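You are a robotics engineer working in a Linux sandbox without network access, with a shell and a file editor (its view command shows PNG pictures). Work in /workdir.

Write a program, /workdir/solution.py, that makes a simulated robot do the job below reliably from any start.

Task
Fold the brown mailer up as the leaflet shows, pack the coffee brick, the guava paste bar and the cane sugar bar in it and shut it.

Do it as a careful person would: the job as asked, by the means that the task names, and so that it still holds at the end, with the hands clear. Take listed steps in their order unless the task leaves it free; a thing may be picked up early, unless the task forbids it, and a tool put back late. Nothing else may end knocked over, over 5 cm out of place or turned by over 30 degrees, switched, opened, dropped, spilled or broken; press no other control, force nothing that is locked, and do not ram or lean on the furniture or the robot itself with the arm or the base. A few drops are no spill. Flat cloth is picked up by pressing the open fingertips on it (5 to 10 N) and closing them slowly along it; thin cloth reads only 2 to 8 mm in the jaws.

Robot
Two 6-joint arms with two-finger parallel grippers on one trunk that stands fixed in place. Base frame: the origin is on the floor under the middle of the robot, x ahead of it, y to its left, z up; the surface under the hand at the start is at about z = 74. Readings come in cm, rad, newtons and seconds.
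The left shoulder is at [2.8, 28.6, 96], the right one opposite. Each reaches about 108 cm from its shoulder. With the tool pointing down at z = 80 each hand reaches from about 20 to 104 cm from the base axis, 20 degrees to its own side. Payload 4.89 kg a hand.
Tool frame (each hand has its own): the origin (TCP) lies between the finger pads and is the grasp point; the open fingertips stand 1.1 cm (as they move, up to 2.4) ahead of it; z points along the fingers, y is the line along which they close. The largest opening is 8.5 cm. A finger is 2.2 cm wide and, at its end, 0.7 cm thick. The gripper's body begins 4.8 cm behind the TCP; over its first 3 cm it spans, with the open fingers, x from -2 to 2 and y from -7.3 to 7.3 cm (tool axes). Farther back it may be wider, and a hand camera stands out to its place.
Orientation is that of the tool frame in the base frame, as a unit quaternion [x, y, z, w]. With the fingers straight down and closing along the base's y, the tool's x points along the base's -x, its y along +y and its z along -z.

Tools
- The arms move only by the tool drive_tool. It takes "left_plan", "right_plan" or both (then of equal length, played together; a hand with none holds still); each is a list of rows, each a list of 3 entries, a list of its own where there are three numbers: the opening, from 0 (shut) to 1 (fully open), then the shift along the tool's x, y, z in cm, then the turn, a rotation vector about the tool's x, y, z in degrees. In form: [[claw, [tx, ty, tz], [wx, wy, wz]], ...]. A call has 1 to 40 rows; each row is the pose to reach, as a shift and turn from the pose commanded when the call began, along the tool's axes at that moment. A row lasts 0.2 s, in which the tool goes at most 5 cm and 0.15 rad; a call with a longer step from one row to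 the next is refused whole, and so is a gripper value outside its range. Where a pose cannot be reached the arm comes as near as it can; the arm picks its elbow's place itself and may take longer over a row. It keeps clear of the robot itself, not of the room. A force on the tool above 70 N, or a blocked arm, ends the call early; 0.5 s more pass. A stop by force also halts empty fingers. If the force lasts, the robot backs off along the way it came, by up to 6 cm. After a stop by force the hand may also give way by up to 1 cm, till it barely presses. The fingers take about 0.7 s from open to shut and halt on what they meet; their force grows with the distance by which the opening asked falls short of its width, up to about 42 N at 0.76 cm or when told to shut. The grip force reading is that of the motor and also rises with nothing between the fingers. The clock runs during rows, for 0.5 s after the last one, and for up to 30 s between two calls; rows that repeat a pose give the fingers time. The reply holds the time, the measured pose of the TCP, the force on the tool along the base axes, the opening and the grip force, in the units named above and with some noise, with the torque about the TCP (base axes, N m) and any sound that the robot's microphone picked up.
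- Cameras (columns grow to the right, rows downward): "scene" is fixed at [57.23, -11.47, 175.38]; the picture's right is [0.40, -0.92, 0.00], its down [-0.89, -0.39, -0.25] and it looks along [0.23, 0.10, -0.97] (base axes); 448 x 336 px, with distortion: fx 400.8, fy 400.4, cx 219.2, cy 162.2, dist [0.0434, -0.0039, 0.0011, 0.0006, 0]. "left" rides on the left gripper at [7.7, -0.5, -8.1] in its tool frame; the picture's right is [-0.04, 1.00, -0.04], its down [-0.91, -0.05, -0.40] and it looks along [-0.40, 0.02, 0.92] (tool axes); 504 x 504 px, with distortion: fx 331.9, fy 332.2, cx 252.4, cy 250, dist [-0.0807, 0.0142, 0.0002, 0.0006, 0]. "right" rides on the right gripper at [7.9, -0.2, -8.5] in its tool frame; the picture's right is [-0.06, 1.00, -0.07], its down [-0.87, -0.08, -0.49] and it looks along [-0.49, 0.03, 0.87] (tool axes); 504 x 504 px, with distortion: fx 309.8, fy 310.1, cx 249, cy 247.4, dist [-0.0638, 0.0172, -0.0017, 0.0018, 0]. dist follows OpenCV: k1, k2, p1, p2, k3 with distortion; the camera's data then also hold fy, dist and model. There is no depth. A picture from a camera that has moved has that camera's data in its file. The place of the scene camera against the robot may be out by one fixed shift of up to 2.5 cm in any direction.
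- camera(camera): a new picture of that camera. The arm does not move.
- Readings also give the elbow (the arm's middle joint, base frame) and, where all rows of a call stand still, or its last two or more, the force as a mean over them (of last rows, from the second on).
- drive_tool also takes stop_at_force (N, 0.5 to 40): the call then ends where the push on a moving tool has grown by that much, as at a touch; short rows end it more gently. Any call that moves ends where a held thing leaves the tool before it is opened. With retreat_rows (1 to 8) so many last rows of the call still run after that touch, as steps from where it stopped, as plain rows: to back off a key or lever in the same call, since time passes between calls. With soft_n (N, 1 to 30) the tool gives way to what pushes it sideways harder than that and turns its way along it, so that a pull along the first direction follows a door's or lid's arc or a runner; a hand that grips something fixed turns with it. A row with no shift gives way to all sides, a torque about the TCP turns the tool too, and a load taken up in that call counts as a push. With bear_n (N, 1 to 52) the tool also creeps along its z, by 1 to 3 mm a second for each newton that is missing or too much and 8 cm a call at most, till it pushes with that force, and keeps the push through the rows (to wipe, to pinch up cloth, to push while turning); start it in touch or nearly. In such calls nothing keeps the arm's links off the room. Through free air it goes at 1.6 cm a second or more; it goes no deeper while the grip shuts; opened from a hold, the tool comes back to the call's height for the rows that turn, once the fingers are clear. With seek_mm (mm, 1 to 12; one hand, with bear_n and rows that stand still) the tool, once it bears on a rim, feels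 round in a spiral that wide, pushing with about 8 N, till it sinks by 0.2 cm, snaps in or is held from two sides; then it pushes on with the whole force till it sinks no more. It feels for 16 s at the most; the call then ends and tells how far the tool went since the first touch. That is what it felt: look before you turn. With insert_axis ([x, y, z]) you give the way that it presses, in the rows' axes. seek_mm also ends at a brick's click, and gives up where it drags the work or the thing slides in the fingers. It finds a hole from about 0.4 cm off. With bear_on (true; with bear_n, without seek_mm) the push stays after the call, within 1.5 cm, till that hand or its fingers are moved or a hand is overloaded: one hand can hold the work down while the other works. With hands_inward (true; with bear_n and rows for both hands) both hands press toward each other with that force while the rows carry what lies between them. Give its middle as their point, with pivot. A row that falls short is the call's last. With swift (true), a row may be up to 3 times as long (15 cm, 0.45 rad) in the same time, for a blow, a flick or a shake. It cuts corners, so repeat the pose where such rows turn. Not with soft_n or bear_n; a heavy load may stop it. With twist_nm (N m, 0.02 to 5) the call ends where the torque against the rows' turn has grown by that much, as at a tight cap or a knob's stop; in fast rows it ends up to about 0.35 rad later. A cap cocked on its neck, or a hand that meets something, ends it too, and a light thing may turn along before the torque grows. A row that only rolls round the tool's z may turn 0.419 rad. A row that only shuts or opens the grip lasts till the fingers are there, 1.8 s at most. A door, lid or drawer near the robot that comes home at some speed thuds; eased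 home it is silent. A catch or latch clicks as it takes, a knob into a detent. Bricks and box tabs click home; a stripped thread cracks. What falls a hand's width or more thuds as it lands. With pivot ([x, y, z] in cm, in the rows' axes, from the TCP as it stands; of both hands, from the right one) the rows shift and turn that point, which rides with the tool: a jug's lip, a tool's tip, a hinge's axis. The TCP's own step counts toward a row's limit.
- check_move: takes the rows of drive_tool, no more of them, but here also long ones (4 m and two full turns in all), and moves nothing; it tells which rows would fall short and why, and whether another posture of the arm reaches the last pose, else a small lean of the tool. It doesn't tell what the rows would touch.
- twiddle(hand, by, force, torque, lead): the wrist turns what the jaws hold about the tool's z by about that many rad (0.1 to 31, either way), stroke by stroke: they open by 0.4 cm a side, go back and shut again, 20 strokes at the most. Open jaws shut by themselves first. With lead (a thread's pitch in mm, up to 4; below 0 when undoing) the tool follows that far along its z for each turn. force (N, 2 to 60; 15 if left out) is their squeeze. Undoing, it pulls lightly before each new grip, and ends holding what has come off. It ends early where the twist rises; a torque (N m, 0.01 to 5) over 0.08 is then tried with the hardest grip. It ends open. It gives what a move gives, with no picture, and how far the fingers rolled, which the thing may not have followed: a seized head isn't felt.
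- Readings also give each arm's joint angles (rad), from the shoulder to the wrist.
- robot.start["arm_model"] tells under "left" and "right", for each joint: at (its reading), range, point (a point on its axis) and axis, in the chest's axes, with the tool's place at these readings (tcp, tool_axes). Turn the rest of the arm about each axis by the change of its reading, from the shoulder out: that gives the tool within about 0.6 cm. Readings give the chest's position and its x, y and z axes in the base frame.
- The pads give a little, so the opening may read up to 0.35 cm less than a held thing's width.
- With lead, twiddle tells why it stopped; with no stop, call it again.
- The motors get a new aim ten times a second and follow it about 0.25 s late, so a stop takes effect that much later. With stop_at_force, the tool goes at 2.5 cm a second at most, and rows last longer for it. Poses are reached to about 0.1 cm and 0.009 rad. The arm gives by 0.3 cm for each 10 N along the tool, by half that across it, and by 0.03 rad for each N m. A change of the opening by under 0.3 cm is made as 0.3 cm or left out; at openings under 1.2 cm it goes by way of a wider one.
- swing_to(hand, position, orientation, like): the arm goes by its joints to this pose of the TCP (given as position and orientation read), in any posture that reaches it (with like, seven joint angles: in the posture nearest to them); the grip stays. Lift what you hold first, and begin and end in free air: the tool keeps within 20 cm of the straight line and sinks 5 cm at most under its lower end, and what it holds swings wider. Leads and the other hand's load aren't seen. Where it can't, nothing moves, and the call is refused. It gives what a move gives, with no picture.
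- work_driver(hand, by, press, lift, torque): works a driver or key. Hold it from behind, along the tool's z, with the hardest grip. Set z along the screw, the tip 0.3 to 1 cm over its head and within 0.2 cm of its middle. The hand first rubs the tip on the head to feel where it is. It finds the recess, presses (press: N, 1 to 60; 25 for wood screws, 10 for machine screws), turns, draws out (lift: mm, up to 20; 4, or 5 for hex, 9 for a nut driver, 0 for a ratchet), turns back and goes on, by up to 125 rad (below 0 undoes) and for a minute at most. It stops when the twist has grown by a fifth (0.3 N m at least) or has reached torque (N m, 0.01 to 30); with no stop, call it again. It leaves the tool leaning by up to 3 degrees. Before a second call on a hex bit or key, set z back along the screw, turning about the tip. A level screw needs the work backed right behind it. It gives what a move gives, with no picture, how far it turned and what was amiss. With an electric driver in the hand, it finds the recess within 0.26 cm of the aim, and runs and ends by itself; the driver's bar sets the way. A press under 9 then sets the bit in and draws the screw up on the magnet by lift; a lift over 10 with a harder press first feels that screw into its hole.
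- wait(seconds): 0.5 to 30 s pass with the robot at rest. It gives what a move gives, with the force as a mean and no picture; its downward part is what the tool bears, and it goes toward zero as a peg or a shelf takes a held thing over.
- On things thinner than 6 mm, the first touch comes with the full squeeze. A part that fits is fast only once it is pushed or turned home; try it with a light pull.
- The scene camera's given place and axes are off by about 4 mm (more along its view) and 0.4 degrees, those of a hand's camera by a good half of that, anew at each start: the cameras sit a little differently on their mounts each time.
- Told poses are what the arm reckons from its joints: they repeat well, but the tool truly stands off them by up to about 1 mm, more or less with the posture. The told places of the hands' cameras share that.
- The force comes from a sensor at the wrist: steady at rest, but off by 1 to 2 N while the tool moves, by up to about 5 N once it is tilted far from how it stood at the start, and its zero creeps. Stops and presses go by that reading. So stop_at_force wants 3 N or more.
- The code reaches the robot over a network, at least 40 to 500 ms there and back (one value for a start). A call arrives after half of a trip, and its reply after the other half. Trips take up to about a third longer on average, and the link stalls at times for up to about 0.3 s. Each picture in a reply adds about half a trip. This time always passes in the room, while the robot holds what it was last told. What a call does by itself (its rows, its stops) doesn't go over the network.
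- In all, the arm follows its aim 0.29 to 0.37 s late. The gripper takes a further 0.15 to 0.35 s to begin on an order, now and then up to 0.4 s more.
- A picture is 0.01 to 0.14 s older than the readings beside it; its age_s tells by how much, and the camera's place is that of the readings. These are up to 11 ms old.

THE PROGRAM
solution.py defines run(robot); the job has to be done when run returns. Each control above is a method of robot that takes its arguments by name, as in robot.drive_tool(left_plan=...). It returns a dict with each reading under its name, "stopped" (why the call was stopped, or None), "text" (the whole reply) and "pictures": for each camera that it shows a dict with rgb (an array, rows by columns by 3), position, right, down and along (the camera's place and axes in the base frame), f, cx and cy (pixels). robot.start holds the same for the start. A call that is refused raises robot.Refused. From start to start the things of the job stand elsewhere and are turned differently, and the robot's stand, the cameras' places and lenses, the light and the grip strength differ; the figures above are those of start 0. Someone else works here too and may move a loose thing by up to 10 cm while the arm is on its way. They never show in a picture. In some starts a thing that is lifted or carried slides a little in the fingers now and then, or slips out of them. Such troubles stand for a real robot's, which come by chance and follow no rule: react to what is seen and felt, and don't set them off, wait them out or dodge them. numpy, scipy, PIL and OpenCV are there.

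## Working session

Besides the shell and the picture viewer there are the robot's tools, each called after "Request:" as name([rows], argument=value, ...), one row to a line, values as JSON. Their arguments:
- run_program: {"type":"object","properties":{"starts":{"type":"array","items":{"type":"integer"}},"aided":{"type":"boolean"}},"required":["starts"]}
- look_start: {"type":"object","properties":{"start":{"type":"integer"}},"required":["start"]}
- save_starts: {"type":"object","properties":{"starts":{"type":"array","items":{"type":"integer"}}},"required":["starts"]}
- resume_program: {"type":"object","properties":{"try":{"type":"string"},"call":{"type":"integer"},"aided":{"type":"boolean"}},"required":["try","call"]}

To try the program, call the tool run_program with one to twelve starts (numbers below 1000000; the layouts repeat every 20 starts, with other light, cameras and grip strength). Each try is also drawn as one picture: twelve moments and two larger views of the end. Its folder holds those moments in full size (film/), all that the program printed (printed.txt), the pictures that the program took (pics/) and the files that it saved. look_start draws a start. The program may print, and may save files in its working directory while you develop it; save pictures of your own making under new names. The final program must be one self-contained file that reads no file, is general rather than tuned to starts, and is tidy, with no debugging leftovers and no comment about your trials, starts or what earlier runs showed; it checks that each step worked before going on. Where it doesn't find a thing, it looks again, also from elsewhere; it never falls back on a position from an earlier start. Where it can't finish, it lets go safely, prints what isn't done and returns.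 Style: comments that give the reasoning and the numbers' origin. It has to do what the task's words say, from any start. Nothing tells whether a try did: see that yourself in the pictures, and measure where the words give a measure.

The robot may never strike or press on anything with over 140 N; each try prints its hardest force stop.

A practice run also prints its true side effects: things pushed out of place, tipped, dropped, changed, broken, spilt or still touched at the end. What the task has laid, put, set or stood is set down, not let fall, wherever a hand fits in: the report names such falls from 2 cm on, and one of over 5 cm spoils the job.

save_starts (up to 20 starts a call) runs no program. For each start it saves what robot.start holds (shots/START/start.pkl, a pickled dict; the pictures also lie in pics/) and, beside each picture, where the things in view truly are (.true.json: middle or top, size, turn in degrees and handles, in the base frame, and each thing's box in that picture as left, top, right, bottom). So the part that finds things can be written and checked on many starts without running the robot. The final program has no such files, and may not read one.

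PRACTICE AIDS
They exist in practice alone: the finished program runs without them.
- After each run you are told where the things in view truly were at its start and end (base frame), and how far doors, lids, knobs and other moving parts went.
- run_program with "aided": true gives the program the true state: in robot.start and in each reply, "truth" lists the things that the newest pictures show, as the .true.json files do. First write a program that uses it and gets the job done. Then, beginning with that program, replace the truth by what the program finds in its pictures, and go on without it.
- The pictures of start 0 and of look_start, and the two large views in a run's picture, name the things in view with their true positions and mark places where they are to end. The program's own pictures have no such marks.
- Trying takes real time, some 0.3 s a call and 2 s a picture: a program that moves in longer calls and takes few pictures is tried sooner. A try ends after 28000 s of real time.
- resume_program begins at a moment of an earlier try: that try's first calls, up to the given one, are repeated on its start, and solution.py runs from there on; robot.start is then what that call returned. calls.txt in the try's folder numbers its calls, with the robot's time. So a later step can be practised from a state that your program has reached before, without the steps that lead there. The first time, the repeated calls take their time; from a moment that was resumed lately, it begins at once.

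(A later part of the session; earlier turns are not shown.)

```bash
cd /workdir && ls && cat lib0.py model0.py
```

```text
e1.py
e_back.py
e_front.py
geo.py
last.sh
lib0.py
model0.py
mont.py
pics
runs
s1.py
s2.py
s2_033.py
shots
solution.py
start0
t1.py
t2.py
t3.py
tab.py
tab2.py
v
vis0.py
import numpy as np
from scipy.spatial.transform import Rotation as Rot, Slerp
np.set_printoptions(precision=2, suppress=True, linewidth=200)
HANDS=('left','right')
import builtins
def print(*a):
    with open('log.txt','a') as f: builtins.print(*a,file=f)

def A(*a): return np.array(a,float)
def unit(v):
    v=np.asarray(v,float); return v/np.linalg.norm(v)
def rx(d): return Rot.from_euler('x',d,degrees=True).as_matrix()
def ry(d): return Rot.from_euler('y',d,degrees=True).as_matrix()
def rz(d): return Rot.from_euler('z',d,degrees=True).as_matrix()
def sind(d): return np.sin(np.radians(d))
def cosd(d): return np.cos(np.radians(d))
def ahead(claw): return 1.1+np.sqrt(5.75**2-(3.7-4.27*(1-claw))**2)-4.4
# tool down, camera toward mailer -y
DOWN=np.array([[0,-1,0],[-1,0,0],[0,0,-1.]]).T
class Rig:
    def __init__(s,robot):
        s.robot=robot; s.r=robot.start; s.n=0
        if 'left_position' not in s.r: s.r=robot.wait(seconds=0.5)
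        s.p={};s.R={};s.c={}
        for h in HANDS:
            s.sync(h); s.c[h]=float(np.clip(s.r[h+'_finger_gap']/8.5,0,1))
        s.o=np.zeros(3); s.M=np.eye(3); s.T={}
        s.note(robot.start)
    def note(s,r):
        s.fresh=set()
        for t in r.get('truth') or []:
            s.T[t['name']]=t; s.fresh.add(t['name'])
    def frame_from_truth(s,z=None):
        m=s.T['brown mailer']; yaw=m['yaw']
        s.o=A(m['centre'][0],m['centre'][1],z if z is not None else s.o[2]); s.M=rz(yaw)
    def sync(s,h):
        s.p[h]=np.array(s.r[h+'_position']); s.R[h]=Rot.from_quat(s.r[h+'_orientation']).as_matrix()
    def tip(s,h):
        R=Rot.from_quat(s.r[h+'_orientation']).as_matrix()
        return s.M.T@(np.array(s.r[h+'_position'])+R[:,2]*ahead(s.c[h])-s.o)
    def ctip(s,h): return s.M.T@(s.p[h]+s.R[h][:,2]*ahead(s.c[h])-s.o)
    def cR(s,h): return s.M.T@s.R[h]
    def F(s,h): return s.M.T@np.array(s.r.get(h+'_mean force',s.r[h+'_ft_force']))
    def path(s,h,wps,v):
        t,R,c=s.ctip(h),s.cR(h),s.c[h]; out=[]
        for w in wps:
            t1=t if w[0] is None else np.asarray(w[0],float)
            R1=w[1] if len(w)>1 and w[1] is not None else R
            c1=w[2] if len(w)>2 else c
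            rv=Rot.from_matrix(R.T@R1).as_rotvec()
            n=max(1,int(np.ceil(max(np.linalg.norm(t1-t)/(v*0.2),np.linalg.norm(rv)/0.13)-1e-6)))
            for k in range(1,n+1):
                a=k/n; Rk=s.M@R@Rot.from_rotvec(rv*a).as_matrix(); ck=c+(c1-c)*a
                out.append((s.o+s.M@(t+(t1-t)*a)-Rk[:,2]*ahead(ck),Rk,ck))
            t,R,c=t1,R1,c1
        return out
    def go(s,left=None,right=None,v=15,hold=0,**kw):
        P={h:s.path(h,w,v) for h,w in (('left',left),('right',right)) if w}
        n=max(map(len,P.values()))+hold
        for h in P: P[h]+= [P[h][-1]]*(n-len(P[h]))
        i=0
        while i<n:
            a={h+'_plan':[[float(c),(s.R[h].T@(p-s.p[h])).tolist(),Rot.from_matrix(s.R[h].T@R).as_rotvec(degrees=True).tolist()] for p,R,c in P[h][i:i+40]] for h in P}
            s.r=s.robot.drive_tool(**a,**kw); s.n+=1; s.note(s.r); st=s.r['stopped']
            for h in P:
                s.p[h],s.R[h],s.c[h]=P[h][i:i+40][-1]
                e=np.linalg.norm(s.p[h]-s.r[h+'_position'])
                if st or 'bear_n' in kw or 'soft_n' in kw: s.sync(h)
                elif e>2.2: print('OFF',h,round(e,2),s.extra()); raise RuntimeError('off')
            if st and 'left the tool' in st:
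                print('resume',st[:32]); k=int(st.split()[3])
                d=[sum(np.linalg.norm(P[h][j][0]-s.p[h])+30*Rot.from_matrix(s.R[h].T@P[h][j][1]).magnitude() for h in P) for j in range(i,min(n,i+k))]
                i+=int(np.argmin(d)); continue
            if st:
                if 'stop_at_force' not in kw or 'limit' in st: print('STOP',st); raise RuntimeError(st)
                break
            i+=40
        x=s.extra()
        if x: print('  >>',s.n,x)
        return s.r
    def extra(s):
        return [l for l in s.r['text'].split('\n') if not l.startswith(('stops so far','stopped in','t:','left_','right_','chest','left joints','right joints'))]
    def pic(s,*cams):
        f=set()
        for c in cams or ('scene',):
            r=s.robot.camera(camera=c); s.n+=1; s.note(r); f|=s.fresh
        s.fresh=f
        return r['pictures'][c]
    def ang(s):
        o=[]
        for n in sorted(s.fresh):
            t=s.T[n]
            if 'now' in t and abs(t['now'])>0.5: o.append(''.join(w[0] for w in n.split()[2:])+'=%g'%t['now'])
        if 'brown mailer' in s.fresh:
            m=s.T['brown mailer']; o.append('M%s y%g t%g'%(s.M.T@(m['centre']-s.o),m['yaw'],m['tilt']))
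        return ' '.join(o)
    def log(s,tag,*hs):
        print(s.n,tag,*['%s %s F%s'%(h[0],s.tip(h),np.round(s.F(h),1)) for h in hs],s.ang())
    def wait(s,t=0.5):
        s.r=s.robot.wait(seconds=t); s.n+=1; s.note(s.r)
    def reframe(s):
        m=s.T['brown mailer']; s.o[:2]=m['centre'][:2]
        P={'left outer wall':(-9.33,0),'right outer wall':(9.33,0),'front wall':(0,-5.15),'back wall':(0,5.15)}
        yaw=m['yaw']; num=den=0
        for n,p in P.items():
            n='brown mailer '+n
            if n in s.fresh:
                q=(rz(-yaw)@(np.array(s.T[n]['pivot'])-m['centre']))[:2]; num+=p[0]*q[1]-p[1]*q[0]; den+=p[0]**2+p[1]**2
        s.M=rz(yaw+(np.clip(np.degrees(num/den),-.5,.5) if den else 0))
NAMES={'front':'front wall','back':'back wall','lid':'lid','tuck':'tuck flap'}
for _t,_w in(('R','right'),('L','left')):
    NAMES.update({'outer'+_t:_w+' outer wall','top'+_t:_w+' wall top','inner'+_t:_w+' inner wall','fear'+_t:_w+' front ear','bear'+_t:_w+' back ear','wing'+_t:_w+' lid wing'})
def tang(g):
    return {k:g.T['brown mailer '+v]['now'] for k,v in NAMES.items() if 'brown mailer '+v in g.T}
def _ang(s):
    o=['%s=%g'%(k,s.T['brown mailer '+v]['now']) for k,v in NAMES.items() if 'brown mailer '+v in s.fresh and abs(s.T['brown mailer '+v]['now']-s.__dict__.setdefault('seen',{}).get(k,0))>0.6 and not s.seen.__setitem__(k,s.T['brown mailer '+v]['now'])]
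    if 'brown mailer' in s.fresh:
        m=s.T['brown mailer']; t='M%s y%g t%g'%(np.round(s.M.T@(m['centre']-s.o),1),m['yaw'],m['tilt'])
        if t!=s.__dict__.get('lastM'): o.append(t); s.lastM=t
    return ' '.join(o)
Rig.ang=_ang
def _log(s,tag,*hs): print(s.n,tag,*['%s %.2f %.2f %.2f F %.1f %.1f %.1f'%(h[0],*s.tip(h),*s.F(h)) for h in hs],s.ang())
Rig.log=_log
def press(g,h,d,N,step=0.25,n=10):
    F0=g.F(h)
    for k in range(n):
        f=-(g.F(h)-F0)@d
        if f>N*0.85: break
        g.go(**{h:[(g.ctip(h)+d*np.clip((N-f)/48,0.1,step),)]})
    g.log('press',h)
def _panels():
    def both(h): return h+[(-x,y) for x,y in h[::-1]]
    P={'base':(None,(0,0),(1,0),both([(9.33,-5.15),(9.33,5.15)])),
       'front':('base',(0,-5.15),(-1,0),both([(9.0,-11.68),(9.0,-5.15)])),
       'back':('base',(0,5.15),(1,0),both([(9.0,5.15),(9.0,11.7)])),
       'lid':('back',(0,11.72),(1,0),both([(8.22,11.72),(8.22,21.63)])),
       'tuck':('lid',(0,21.63),(1,0),both([(7.75,21.63),(7.75,25.4),(7.5,26.4),(6.75,27.17),(5.7,27.45)]))}
    side={'outer':('base',9.33,[(9.33,-5.28),(15.84,-5.28),(15.84,5.28),(9.33,5.28)]),
          'top':('outer',15.84,[(15.84,-4.87),(16.51,-4.87),(16.51,4.87),(15.84,4.87)]),
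          'inner':('top',16.51,[(16.51,-4.87),(22.85,-4.55),(22.85,4.55),(16.51,4.87)]),
          'fear':('front',9.0,[(9,-11.45),(11.25,-11.25),(13.75,-9.85),(13.75,-5.9),(13.4,-5.5),(9,-5.45)]),
          'bear':('back',9.0,[(9,5.45),(13.4,5.5),(13.75,5.9),(13.75,9.85),(11.25,11.25),(9,11.45)]),
          'wing':('lid',8.22,[(8.22,11.9),(9.6,12.2),(10.9,12.9),(12.2,14),(13.8,16.1),(13.8,19),(8.22,20.9)])}
    for s,t in((1,'R'),(-1,'L')):
        for n,(par,x,poly) in side.items():
            P[n+t]=(par+t if par in side else par,(s*x,0),(0,-s),[(s*a,b) for a,b in poly][::s])
    return P
PANELS=_panels()
def frames(ang):
    F={}
    for n,(par,piv,ax,_) in PANELS.items():
        if par is None: F[n]=(np.eye(3),np.zeros(3)); continue
        R=Rot.from_rotvec(A(*ax,0)*np.radians(ang.get(n,0))).as_matrix(); p=A(*piv,0.15)
        Rp,tp=F[par]; F[n]=(Rp@R,Rp@(p-R@p)+tp)
    return F
def on(ang,n,x,y,z=0.0):
    R,t=frames(ang)[n]; return R@A(x,y,0.15+z)+t
```

```bash
cd /workdir && cat s2.py e1.py && grep -n "^def \|^UP" s1.py && cat last.sh
```

```text
def bear(g,h,N,d=-UP,on=True):
    ax=(g.cR(h).T@d).tolist(); t0=g.r['t']
    kw=dict(bear_on=True) if on else {}
    g.go(**{h:[(None,)]},hold=6,bear_n=N,insert_axis=ax,**kw); g.log('bear',h)
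def reach_of(R,n): return 0.4+0.7*abs(n@R[:,0])+0.3*abs(n@R[:,1])-0.4*n@R[:,2]
def corner(g,h,d,N,zmin):
    F0=g.F(h); t0=g.ctip(h)
    for k in range(14):
        F=g.F(h)-F0; t=g.ctip(h); fz=F[2]; fh=-F@d-0.4*max(fz,0)
        low=t[2]<=zmin+1e-6
        print('   ',np.round(t-t0,2),np.round([fz,fh],1))
        if (low or 1<fz) and fz<6 and abs(fh-N)<2.5: break
        dz=min(np.clip((3-fz)*0.03+0.1*(fz<0.7),-0.15,0.2),t[2]-zmin)
        dh=np.clip((N-fh)*0.014+0.2*(fh<1.5),-0.1,0.4) if low or fz>0.7 else 0
        g.go(**{h:[(t+d*dh-UP*dz,)]})
    g.log('corner',h)
def scoop(g,s=1):
    w,h=hs(s); RH=rz(-20*s)@ry(-45*s)@rz(90*s)@DOWN; RW=lambda a:rx(min(a*1.5,35))@DOWN
    n=A(0,-1,0); p=A(0,-11.68-1.5,0)
    g.go(**{h:[((-5*s,3,15),RH,0),((0,1,4),),((0,1,1.3),)],w:[((20*s,-8,20),DOWN,0.85),(p+A(6*s,-3,8),),(p+UP*5,)]},v=22)
    g.pic(w,h)
    g.go(**{w:[(p+UP*.6,),(p+UP*.2,)]})
    bear(g,h,38); corner(g,w,-n,12,-0.3)
    t0=g.ctip(w)
    def arc(a):
        b=min(a*1.5,35)-14
        return on(dict(front=a),'front',0,-11.68+max(0,a-65)/35,0.1)+RW(a)@A(0.7,0,0.4)+0.4*A(0,-cosd(b),-sind(b))
    g.go(**{w:[(t0+arc(a)-arc(0),RW(a)) for a in [.5,1.5,3,5,7.5]+list(range(10,101,5))]},v=8); g.log('lift',w)
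    g.go(**{w:[(t0+arc(a)-arc(0),RW(a)) for a in(90,80,70,60)]+[((0,-12,5),),((0,-11,9),)]},v=15); g.log('rel',w,h); g.reframe()
def baseup(g,s=1):
    w,h=hs(s); R=ry(15*s)@rz(90*s)@DOWN
    g.go(**{h:[(g.ctip(h)+UP*2,),((0,8,2),),((0,8,1.3),)]}); bear(g,h,38)
    g.go(**{w:[((5*s,-8,9),R,1),((3.5*s,-8,2.8),)]},v=15)
    g.go(**{w:[((3.5*s,-5.15-2.85*c,2.8),R,c) for c in np.linspace(.9,0,10)]},hold=3); g.log('grab %.2f'%g.r[w+'_finger_gap'],w)
    wp=lambda a:(A(3.5*s,5.15-10.3*cosd(a),10.3*sind(a))+rx(a/10)@A(0,0,2.8),rx(a/10)@R)
    g.go(**{w:[wp(a) for a in range(3,31,3)]}); g.log('base30',w,h)
    g.go(**{w:[wp(a) for a in range(35,71,5)]}); g.log('base70',w,h)
    g.go(**{w:[wp(a) for a in range(65,29,-5)]})
    g.go(**{h:[(g.ctip(h)+UP*2,),((-25*s,9,8),),((-27*s,0,12),)]},v=22)
    g.go(**{w:[wp(a) for a in range(25,-1,-5)]}); g.log('down',w); g.pic('scene'); g.reframe()
def flaphold(g,s):
    w,h=hs(s)
    g.go(**{h:[((-17*s,0,4),ry(-20*s)@rz(-90*s)@DOWN,0.9),((-16*s,0,0.9),)]},v=22)
    bear(g,h,25); g.reframe()
def overbend(g,w,n,R,c,a1):
    sg=1 if n=='back' else -1
    wp=lambda a:touch({n:a},n,0,sg*(5.15-4.1/cosd(a)),R,c)
    g.go(**{w:[wp(a) for a in np.linspace(138,a1+4,7)]},v=4)
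    for k in range(4):
        dz=g.tip(w)[2]-wp(a1)[0][2]; g.log('over dz %.2f'%(dz),w)
        if dz<0.1: break
        g.go(**{w:[(g.ctip(w)-UP*dz*0.8,)]},v=3)
def backwall(g,s=1):
    w,h=hs(s); flaphold(g,s)
    def wp(a,out=0,off=0):
        R=ry(s*np.interp(a,(60,125),(55,20)))@rz(-90*s)@DOWN; T=dict(back=a); m=-frames(T)['back'][0][:,2]; ax=-R[:,2]
        k=max(0,-(ax@m)/abs(ax[0]))
        return (touch(T,'tuck',s*5.5,23.2,R,off=off+k*1.6)[0]+A(s*out,0,0),R,0)
    g.go(**{w:[((3.5*s,-5.15-3.5*c,2.8),None,c) for c in np.linspace(.1,1,6)]+[((5*s,-8.6,9),)]}); g.log('let go',h)
    u=lambda o:(A(s*(5.5+o),22,3.5),wp(0)[1],0)
    g.go(**{w:[((20*s,0,12),ry(25*s)@DOWN,0),(u(14)[0]+UP*6,u(7)[1]),(u(5)[0]+A(0,1,1),),u(0)]},v=20); g.log('under',w)
    for a0,a1 in((25,50),(55,125)):
        g.go(**{w:[wp(a) for a in np.linspace(a0,a1,int((a1-a0)/6)+2)]},v=15); g.log('back%d'%a1,w,h)
    R=rx(-15)@rz(-90*s)@DOWN; ch=lambda a:dict(back=a,lid=3); wb=lambda a:touch(dict(back=a),'back',0,10.4,R)
    g.go(**{w:[touch(ch(125),'lid',4*s,21,R),touch(ch(128),'lid',0,12,R),wb(130)]},v=10); g.log('slid',w)
    overbend(g,w,'back',R,0,158); g.pic('scene'); g.log('peak')
    g.go(**{w:[wb(a) for a in(150,140,130)]+[touch(ch(128),'lid',0,12,R),touch(ch(125),'lid',4*s,21,R)]+[wp(a) for a in range(125,74,-7)]+[wp(75,14)]},v=15); g.log('rel',w,h); g.pic('scene'); g.reframe()
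def frontwall(g,s=1):
    w,h=hs(s)
    g.go(**{w:[((20*s,-8,16),DOWN,0.85),((3*s,-15,8),rx(35)@DOWN),((0,-14,1.2),rx(45)@DOWN)]},v=22)
    def wp(a):
        tl=np.interp(a,(70,130),(45,8)); R=rx(tl)@DOWN
        return touch(dict(front=a),'front',0,-10.4,R,0.85,off=np.tan(np.radians(max(0,90-tl-a)))*1.2)
    g.go(**{w:[wp(a) for a in range(35,132,8)]},v=12); g.log('f131',w,h)
    overbend(g,w,'front',rx(8)@DOWN,0.85,158)
    g.go(**{w:[wp(a) for a in range(150,69,-10)]},v=20); g.log('rel',w,h)
    g.go(**{w:[((20*s,-12,12),DOWN,0)],h:[((-18*s,0,6),),((-20*s,-4,12),DOWN)]},v=22); g.pic('scene'); g.log('walls'); g.reframe()

def grab(g,s):
    w,h=hs(s); R=ry(-15*s)@rz(-90*s)@DOWN
    g.go(**{h:[((-8*s,-6,11),R,0.5),((-4.5*s,-5.3,8),),((-3.5*s,-5.15,3.0),)]},v=15)
    g.go(**{h:[(None,None,c) for c in np.linspace(.45,0,6)]},hold=3); g.log('grab %.2f'%g.r[h+'_finger_gap'],h)
    g.go(**{h:[(g.ctip(h)-UP*.4,)]}); g.log('down',h); g.reframe()
def ears(g,s):
    w,h=hs(s); t='R' if s>0 else 'L'
    for e,sg,n in(('bear',1,'back'),('fear',-1,'front')):
        T=dict(front=90,back=88)
        def wp(a,d=(0,0,0),y=6.5):
            R=rx(15*(sg>0)*np.clip((a+20)/60,0,1))@ry(s*np.interp(a,(50,110),(52,45)))@DOWN
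            return (touch({**T,e+t:a},e+t,s*12.7,sg*y,R)[0]+d,R,0)
        g.go(**{w:[wp(-45,(8*s,1*sg,6)),wp(-45,(4*s,1.5*sg,0.5))]},v=20)
        g.go(**{w:[wp(-45,(0,1.5*sg,0.5))]+[wp(a,y=7.2) for a in range(-40,91,10)]},v=8); g.log(e+'90',w)
        g.go(**{w:[wp(a,y=7.2-(a-90)/100) for a in range(95,166,10)]},v=12); g.log(e+'165',w)
        g.go(**{w:[wp(a) for a in range(155,59,-10)]+[wp(60,(4*s,0,3))]},v=20); g.log('rel',w,h); g.reframe()
def setlid(g,s,a=87):
    w,h=hs(s); R=ry(35*s)@rz(-90*s)@DOWN; p=on(dict(back=a),'tuck',5*s,24.5)
    g.go(**{w:[((20*s,2,12),),(p+A(10*s,0,6),R,1),(p+A(3.5*s,0,5),),(p,)]},v=20)
    g.go(**{w:[(None,None,c) for c in(.8,.6,.4,.2,.06,.06,.06,.06,.5,.8,.8)]+[(p+A(3.5*s,0,5),),(p+A(15*s,-3,5),)]}); g.pic('scene'); g.log('setlid',w)
def side(g,s):
    w,h=hs(s); t='R' if s>0 else 'L'; y=-1
    RW=lambda tl,tw=-90:rx(5)@ry(s*tl)@rz(tw*s)@DOWN
    piv=A(-22.85*s if abs(tang(g)['outer'+'RL'[s>0]])<20 else -9.4*s,0,0); t0,R0=g.ctip(h),g.cR(h); tb=np.degrees(5/abs(22.85*s-piv[0]))
    tilt=lambda b:(piv+ry(-s*b)@(t0+UP*.4-piv),ry(-s*b)@R0)
    g.go(**{h:[tilt(b) for b in np.linspace(0,tb,5)],w:[((27*s,y,8),RW(55),0),((25*s,y,2.5),)]},v=20); g.log('tilted',h)
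    g.go(**{w:[((20.5*s,y,2.0),)]},v=8); g.log('under',w,h)
    def wp(o,p,tl,d=3.5,tw=-90):
        T={'outer'+t:o,'top'+t:max(p/2,p-10),'inner'+t:min(p/2,10)}
        return touch(T,'inner'+t,s*(16.51+d),y,RW(tl,tw),off=np.tan(np.radians(max(0,90-tl-o-p)))*(6.5-d))
    g.go(**{h:[tilt(b) for b in np.linspace(tb,0,8)]+[(t0,R0)]},v=8); g.log('lowered',w,h); g.reframe()
    for a0,a1 in((20,50),(55,90)):
        g.go(**{w:[wp(a,8,np.interp(a,(25,70),(55,20)),4.5) for a in np.linspace(a0,a1,7)]},v=10); g.log('outer%d'%a1,w,h)
    g.go(**{w:[wp(90,p,20,4.5,tw) for p,tw in zip(np.linspace(10,62,13),np.linspace(-90,0,13))]},v=8); g.log('p62',w)
def roll(g,s):
    w,h=hs(s); t='R' if s>0 else 'L'; y=-1
    def wp(p,op=1):
        tp=np.interp(p,(62,140,150,180),(52,130,130,60))
        c=on({'outer'+t:90,'top'+t:tp,'inner'+t:p-tp},'inner'+t,s*21.0,y,-.15); tl=np.interp(p,(90,170),(20,0))
        gap=op*min(6,(9.5-s*c[0])/cosd(tl)+max(0,90-p)/20)
        return (c+gap/2*A(s*cosd(tl),0,-sind(tl)),rx(5)@ry(s*tl)@DOWN,gap/8.5)
    g.go(**{w:[wp(62,o) for o in np.linspace(0,1,10)]},v=5); g.log('open',w)
    p0=62
    for p1 in(90,120,140,155,165,172,180):
        g.go(**{w:[wp(p) for p in np.linspace(p0,p1,8)]},v=5); g.log('p%d gap %.2f grip %.1f'%(p1,g.r[w+'_finger_gap'],g.r[w+'_grasp_force']),w); p0=p1
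    g.go(**{w:[(None,None,0.03)]},hold=3); g.log('squeeze gap %.2f'%g.r[w+'_finger_gap'],w)
    g.go(**{w:[(None,None,0.4)]},hold=3); g.log('opened',w)
    g.pic(h,'scene')
def ridge(g,s):
    w,h=hs(s); R=rx(5)@DOWN
    g.go(**{w:[((9*s,-1.3,8.5),),((9*s,-1,8.5),R,0),((8.3*s,-1,7.3),)]},v=10)
    for k in range(8):
        g.go(**{w:[(g.ctip(w)-0.25*UP,)]}); g.log('ridge',w)
        if g.F(w)[2]>35: break
    g.go(**{w:[((9*s,-1,9.5),),((14*s,-2,11),)]},v=8); g.log('off',h)
def letgo(g,s):
    w,h=hs(s)
    g.go(**{h:[(None,None,c) for c in(.2,.4,.4,.4,.4)]+[((-5*s,-5.3,9),),((-20*s,-6,12),DOWN)]}); g.pic('scene'); g.log('let go')
def pack(g):
    for n,x,z in(('guava paste bar',2.6,0.3),('cane sugar bar',-2.6,0.3),('coffee brick',0,2.05)):
        t=g.T[n]; c=g.M.T@(np.array(t['centre'])-g.o); s=1 if c[0]>0 else -1; w,h=hs(s); c[2]=0.35
        a=(t['yaw']-np.degrees(np.arctan2(g.M[1,0],g.M[0,0]))-90+90)%180-90
        R=rz(a)@rx(6)@DOWN; op=(t['size'][1]+2.5)/8.5
        g.go(**{w:[(c+UP*9,R,op),(c+UP*2,)]},v=20); g.go(**{w:[(c,)]},v=6)
        g.go(**{w:[(None,None,k) for k in np.linspace(op,(t['size'][1]-.5)/8.5,5)]},hold=3); g.log('grip %.2f of %.2f, %.0f N'%(g.r[w+'_finger_gap'],t['size'][1],g.r[w+'_grasp_force']),w)
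        p=A(x,0.3,z+.35)
        g.go(**{w:[(c+UP*9,),((22*s,-1,9),rx(6)@DOWN),((x,0.3,8.5),),(p+UP*1.2,)]},v=18); g.log('above',w)
        g.go(**{w:[(p,)]},v=3); g.log('down',w)
        g.go(**{w:[(None,None,(t['size'][1]+.5)/8.5)]},hold=3); g.log('open %.2f'%g.r[w+'_finger_gap'],w)
        g.go(**{w:[((x,-.5,9),),((20*s,-3,12),)]}); g.log('out')
def grab2(g,s):
    w,h=hs(s); R=ry(-8*s)@rz(-90*s)@DOWN
    g.go(**{h:[((-14*s,-12,12),R,0.25),((-3.5*s,-9,9),),((-3.2*s,-5.15,8),),((-2.8*s,-5.15,4.4),)]},v=15)
    g.go(**{h:[(None,None,c) for c in np.linspace(.2,0,3)]},hold=3); g.log('grab %.2f'%g.r[h+'_finger_gap'],h)
    g.go(**{h:[(g.ctip(h)-UP*.4,)]}); g.log('down',h); g.reframe()
def letgo2(g,s):
    w,h=hs(s)
    g.go(**{h:[(None,None,c) for c in(.2,.25,.25,.25,.25)]+[((-3.2*s,-5.15,8),),((-3.5*s,-10,9),),((-20*s,-12,12),)]}); g.pic('scene'); g.log('let go')
def tuck(g,s):
    w,h=hs(s); R=ry(35*s)@rz(-90*s)@DOWN; P=lambda a,d=0:on(dict(back=89.5,tuck=a),'tuck',(5+d*.57)*s,24+d*.82)
    g.go(**{w:[((22*s,0,16),),(P(0,8)+A(8*s,0,0),R,0.7),(P(0,6),),(P(0),)]},v=20)
    g.go(**{w:[(None,None,c) for c in(.5,.3,.1,0)]},hold=3); g.log('gap %.2f'%g.r[w+'_finger_gap'],w)
    g.go(**{w:[(P(a),rx(a)@R) for a in range(5,106,5)]}); g.log('tuck',w,h)
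    g.go(**{w:[(P(a),rx(a)@R) for a in range(100,54,-5)]+[(None,None,.4)]*4+[(P(55,7),),((22*s,-3,20),ry(60*s)@DOWN,0)]}); g.pic('scene'); g.log('rel',w,h)
def wing(g,s):
    w,h=hs(s); t='wingR' if s>0 else 'wingL'
    def wp(a,d=(0,0,0),lid=0):
        R=rx(np.interp(a,(90,170),(0,15)))@rz(-s*np.interp(a,(90,170),(0,20)))@ry(s*62)@DOWN
        return (touch({'back':89.5,'lid':lid,t:a},t,s*12.3,16.8,R)[0]+d,R,0)
    g.go(**{w:[((20*s,0,14),wp(0)[1],0),wp(-25,(6*s,0,1))]},v=20)
    g.go(**{w:[wp(a) for a in range(-25,96,10)]},v=10); g.log('w90',w)
    g.go(**{w:[wp(a) for a in range(105,176,10)]+[wp(175,lid=-4)]},v=10); g.wait(2); g.log('w175',w)
    g.go(**{w:[wp(a) for a in range(165,69,-10)]+[wp(70,(10*s,-2,2))]},v=20); g.log('rel',w,h)
def close(g,s):
    w,h=hs(s)
    g.go(**{h:[((-16*s,-1,10),ry(-22*s)@rz(-90*s)@DOWN,0.6),((-9.75*s,-1,7.6),)]},v=15); bear(g,h,22); g.reframe()
    def wp(l,t,gap=None,b=4):
        T=dict(back=89.5,lid=l,tuck=t); tl=np.interp(l,(0,68),(-15,15)); c=on(T,'tuck',2*s,21.63+b,-.15); e=rx(tl)@A(0,1,0)
        n=-frames(T)['lid'][0][:,2]; d=(on(T,'lid',0,20,-.15)-c)@n/(e@n) if gap is None else gap
        return (c+e*d/2,rx(tl)@ry(20*s)@rz(90*s)@DOWN,d/8.5)
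    p=wp(0,45,5.5)
    g.go(**{w:[((20*s,0,26),p[1],p[2]),(p[0]+UP*5,),p]},v=20)
    g.go(**{w:[wp(0,t,5.5-(t-45)/100) for t in range(50,119,4)]},v=6); g.log('t118',w,h)
    for l0,l1 in((0,20),(22,40),(42,52),(54,66)):
        g.go(**{w:[wp(l,np.interp(l,(54,66),(118,110)),b=np.interp(l,(20,60),(4,3))) for l in np.arange(l0,l1+1,2)]},v=6); g.log('l%d'%l1,w,h)
    t0,R,c=wp(66,110,b=3); e=rx(15)@A(0,1,0); L=t0+e*c*4.25; r=np.hypot(L[1]-5.15,L[2]-6.72); print('r',r)
    wl=lambda l,c,r:(on(dict(back=89.5,lid=l),'lid',2*s,11.72+r,-.15)-e*c*4.25,R,c)
    g.go(**{w:[wl(66,k,r) for k in np.linspace(c,1,6)]+[wl(l,1,r+(l-66)/8) for l in range(68,87,2)]},v=6); g.log('l86',w,h)
    for k in range(8):
        g.go(**{w:[(g.ctip(w)-0.25*UP,)]}); g.log('home',w)
        if g.F(w)[2]>15: break
    g.go(**{w:[(g.ctip(w)+UP*3,)]},v=4); g.log('off',w)
    g.go(**{w:[((20*s,0,18),)],h:[(g.ctip(h)+UP*.5,),(g.ctip(h)+UP*1,),(g.ctip(h)+UP*3,),((-20*s,0,16),)]}); g.wait(5); g.pic('scene'); g.log('end')
def run(robot):
    g=begin(robot); pack(g); g.pic('scene'); g.reframe(); grab2(g,1); tuck(g,1); wing(g,1); letgo2(g,1); grab2(g,-1); wing(g,-1); letgo2(g,-1); close(g,-1)
1:UP=A(0,0,1)
2:def hs(s): return ('right','left') if s>0 else ('left','right')
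3:def edge_fold(g,h,chain,panel,ye,sg,a0,a1,x=0,v=12):
8:def lift(g,h,d,c,N=15,top=45):
14:def front(g):
28:def back(g):
39:def back2(g):
47:def hold(g,s):
52:def ears(g,s):
65:def leave(g):
67:def snd(g): return g.r.get('sound') or ''
68:def side(g,s):
82:def touch(ang,panel,x,y,R,claw=0,off=0):
86:def crimp(g,s):
97:def roll(g,s):
115:def upright(g,s):
124:def ridge(g,s):
132:def begin(robot):
#!/bin/bash
date; for d in $(ls -d /workdir/runs/*/ | tail -${1:-1}); do echo $d; cat $(find $d -name log.txt); done
```

Request:
resume_program(try="034_start14", call=144, aided=true)

```text
start 14: the program crashed; ended at 349 s after 13 calls; force stops 1, the hardest at 70 N; side effects: gift sugar is still touched; picture: runs/035_start14/film.png
truly, at the start (base frame, cm): brown mailer middle [68.0, 2.1, 73.2], turned -95.0 degrees; coffee brick middle [85.0, 18.3, 74.0], turned 41.0 degrees; brown mailer inside top [68.4, 2.0, 73.4], turned -95.0 degrees; guava paste bar middle [83.6, -21.0, 73.9], turned 179.0 degrees; cane sugar bar middle [73.4, -32.5, 74.0], turned 46.0 degrees; brown mailer left front ear middle [60.8, 14.0, 73.2], turned to -0.0 degrees (shut 90.0, open 0.0); brown mailer left inner wall middle [69.7, 21.7, 73.2], turned to -0.0 degrees (shut 90.0, open 0.0); brown mailer left wall top middle [69.4, 18.2, 73.2], turned to -0.0 degrees (shut 90.0, open 0.0); brown mailer left outer wall middle [69.1, 14.6, 73.2], turned to -0.0 degrees (shut 90.0, open 0.0); brown mailer front wall middle [59.6, 2.8, 73.2], turned to 0.0 degrees (shut 90.0, open 0.0); brown mailer left back ear middle [77.2, 12.5, 73.2], turned to 0.0 degrees (shut 90.0, open 0.0); brown mailer right inner wall middle [66.2, -17.5, 73.2], turned to -0.0 degrees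 (shut 90.0, open 0.0); brown mailer right front ear middle [58.7, -8.4, 73.2], turned to -0.0 degrees (shut 90.0, open 0.0); brown mailer right wall top middle [66.5, -14.1, 73.2], turned to -0.0 degrees (shut 90.0, open 0.0); brown mailer right outer wall middle [66.8, -10.5, 73.2], turned to -0.0 degrees (shut 90.0, open 0.0); brown mailer back wall middle [76.3, 1.3, 73.2], turned to -0.0 degrees (shut 90.0, open 0.0)
truly, at the end (base frame, cm): brown mailer middle [69.1, 1.7, 73.2], turned -95.0 degrees; coffee brick middle [86.7, 17.7, 74.0], turned 40.0 degrees; brown mailer inside top [69.5, 1.6, 73.4], turned -95.0 degrees; guava paste bar middle [69.2, -1.0, 74.2], turned 175.0 degrees; cane sugar bar middle [69.6, 4.3, 75.0], turned -5.0 degrees; brown mailer front wall middle [64.0, 2.1, 76.4], turned to 89.8 degrees (shut 90.0, open 0.0); brown mailer back wall middle [74.3, 1.2, 76.5], turned to 89.4 degrees (shut 90.0, open 0.0); brown mailer left inner wall middle [69.9, 10.3, 76.5], turned to 84.6 degrees (shut 90.0, open 0.0); brown mailer left outer wall middle [69.9, 11.0, 76.5], turned to 89.6 degrees (shut 90.0, open 0.0); brown mailer left front ear middle [67.0, 10.9, 76.3], turned to 89.5 degrees (shut 90.0, open 0.0); brown mailer left back ear middle [72.8, 10.4, 76.3], turned to 89.4 degrees (shut 90.0, open 0.0); brown mailer left wall top middle [69.9, 10.7, 79.7], turned to 94.7 degrees (shut 90.0, open 0.0); brown mailer left lid wing middle [75.5, 11.8, 84.7], turned to -6.3 degrees (shut 90.0, open 0.0); brown mailer lid middle [74.4, 1.2, 84.7], turned to 0.2 degrees (shut 90.0, open 0.0); brown mailer right inner wall middle [68.4, -6.9, 76.5], turned to 84.7 degrees (shut 90.0, open 0.0); brown mailer right front ear middle [65.5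, -7.1, 76.3], turned to 89.5 degrees (shut 90.0, open 0.0)
truly, parts that move: brown mailer left front ear turns from 90 (shut) to 0 (open) degrees: -0 at the start, -23.6 to 166.1 on the way, 89.5 at the end; brown mailer left inner wall turns from 90 (shut) to 0 (open) degrees: -0 at the start, -0 to 84.6 on the way, 84.6 at the end; brown mailer left wall top turns from 90 (shut) to 0 (open) degrees: -0 at the start, -0 to 99 on the way, 94.7 at the end; brown mailer left outer wall turns from 90 (shut) to 0 (open) degrees: -0 at the start, -0 to 90.4 on the way, 89.6 at the end; brown mailer front wall turns from 90 (shut) to 0 (open) degrees: 0 at the start, 0 to 90.1 on the way, 89.8 at the end; brown mailer left back ear turns from 90 (shut) to 0 (open) degrees: 0 at the start, -22.6 to 161.8 on the way, 89.4 at the end; brown mailer right inner wall turns from 90 (shut) to 0 (open) degrees: -0 at the start, -0 to 101.1 on the way, 84.7 at the end; brown mailer right front ear turns from 90 (shut) to 0 (open) degrees: -0 at the start, -0 to 89.7 on the way, 89.5 at the end
Traceback (most recent call last):
  File "solution.py", line 485, in run
    g=begin(robot); pack(g); g.pic('scene'); g.reframe(); grab2(g,1); tuck(g,1); wing(g,1); letgo2(g,1); grab2(g,-1); wing(g,-1); letgo2(g,-1); close(g,-1)
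                    ~~~~^^^
  File "solution.py", line 438, in pack
    g.go(**{w:[(p,)]},v=3); g.log('down',w)
    ~~~~^^^^^^^^^^^^^^^^^^
  File "solution.py", line 75, in go
    if 'stop_at_force' not in kw or 'limit' in st: print('STOP',st); raise RuntimeError(st)
                                                                     ^^^^^^^^^^^^^^^^^^^^^^
RuntimeError: stopped in row 2 (right hand): the force on the tool passed its limit at 70 N (the readings are from after the stop); the commanded pose is now the measured one
```

```bash
cd /workdir && ./last.sh | grep -v "^    "; sed -n 82,86p s1.py; sed -n 132,150p s1.py
```

```text
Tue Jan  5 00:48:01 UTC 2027
/workdir/runs/035_start14/
4 grip 4.17 of 4.30, 8 N r 21.38 16.52 0.43 F 0.9 -0.0 1.3 front=89.8 bearR=89.4 outerL=89.6 topL=94.8 innerL=84.5 fearL=89.4 bearL=89.4 wingL=-6.3 M[0.  0.  0.1] y-95 t0
5 above r 2.60 0.35 1.92 F 0.3 0.5 0.7 back=89.3 outerR=89.6 topR=94.7 innerR=84.7 fearR=89.5
6 down r 2.61 0.35 0.73 F 0.1 -0.1 0.6 
7 open 4.84 r 2.64 0.31 0.71 F -0.1 -0.1 1.4 
8 out 
11 grip 4.23 of 4.20, 21 N r 33.69 7.27 0.41 F 0.0 -0.5 0.7 
12 above r -2.58 0.33 1.96 F -0.7 -0.4 0.4 
STOP stopped in row 2 (right hand): the force on the tool passed its limit at 70 N (the readings are from after the stop); the commanded pose is now the measured one
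def touch(ang,panel,x,y,R,claw=0,off=0):
    n=-frames(ang)[panel][0][:,2]
    c=on(ang,panel,x,y,-.15)+n*(off+0.4+0.7*abs(n@R[:,0])+0.3*abs(n@R[:,1]))
    return (c+0.4*R[:,2],R,claw)
def crimp(g,s):
def begin(robot):
    g=Rig(robot); 
    if 'brown mailer' not in g.T or len(tang(g))<16: g.pic('scene')
    g.frame_from_truth(g.T['brown mailer']['centre'][2]-0.13); g.reframe(); return g
```

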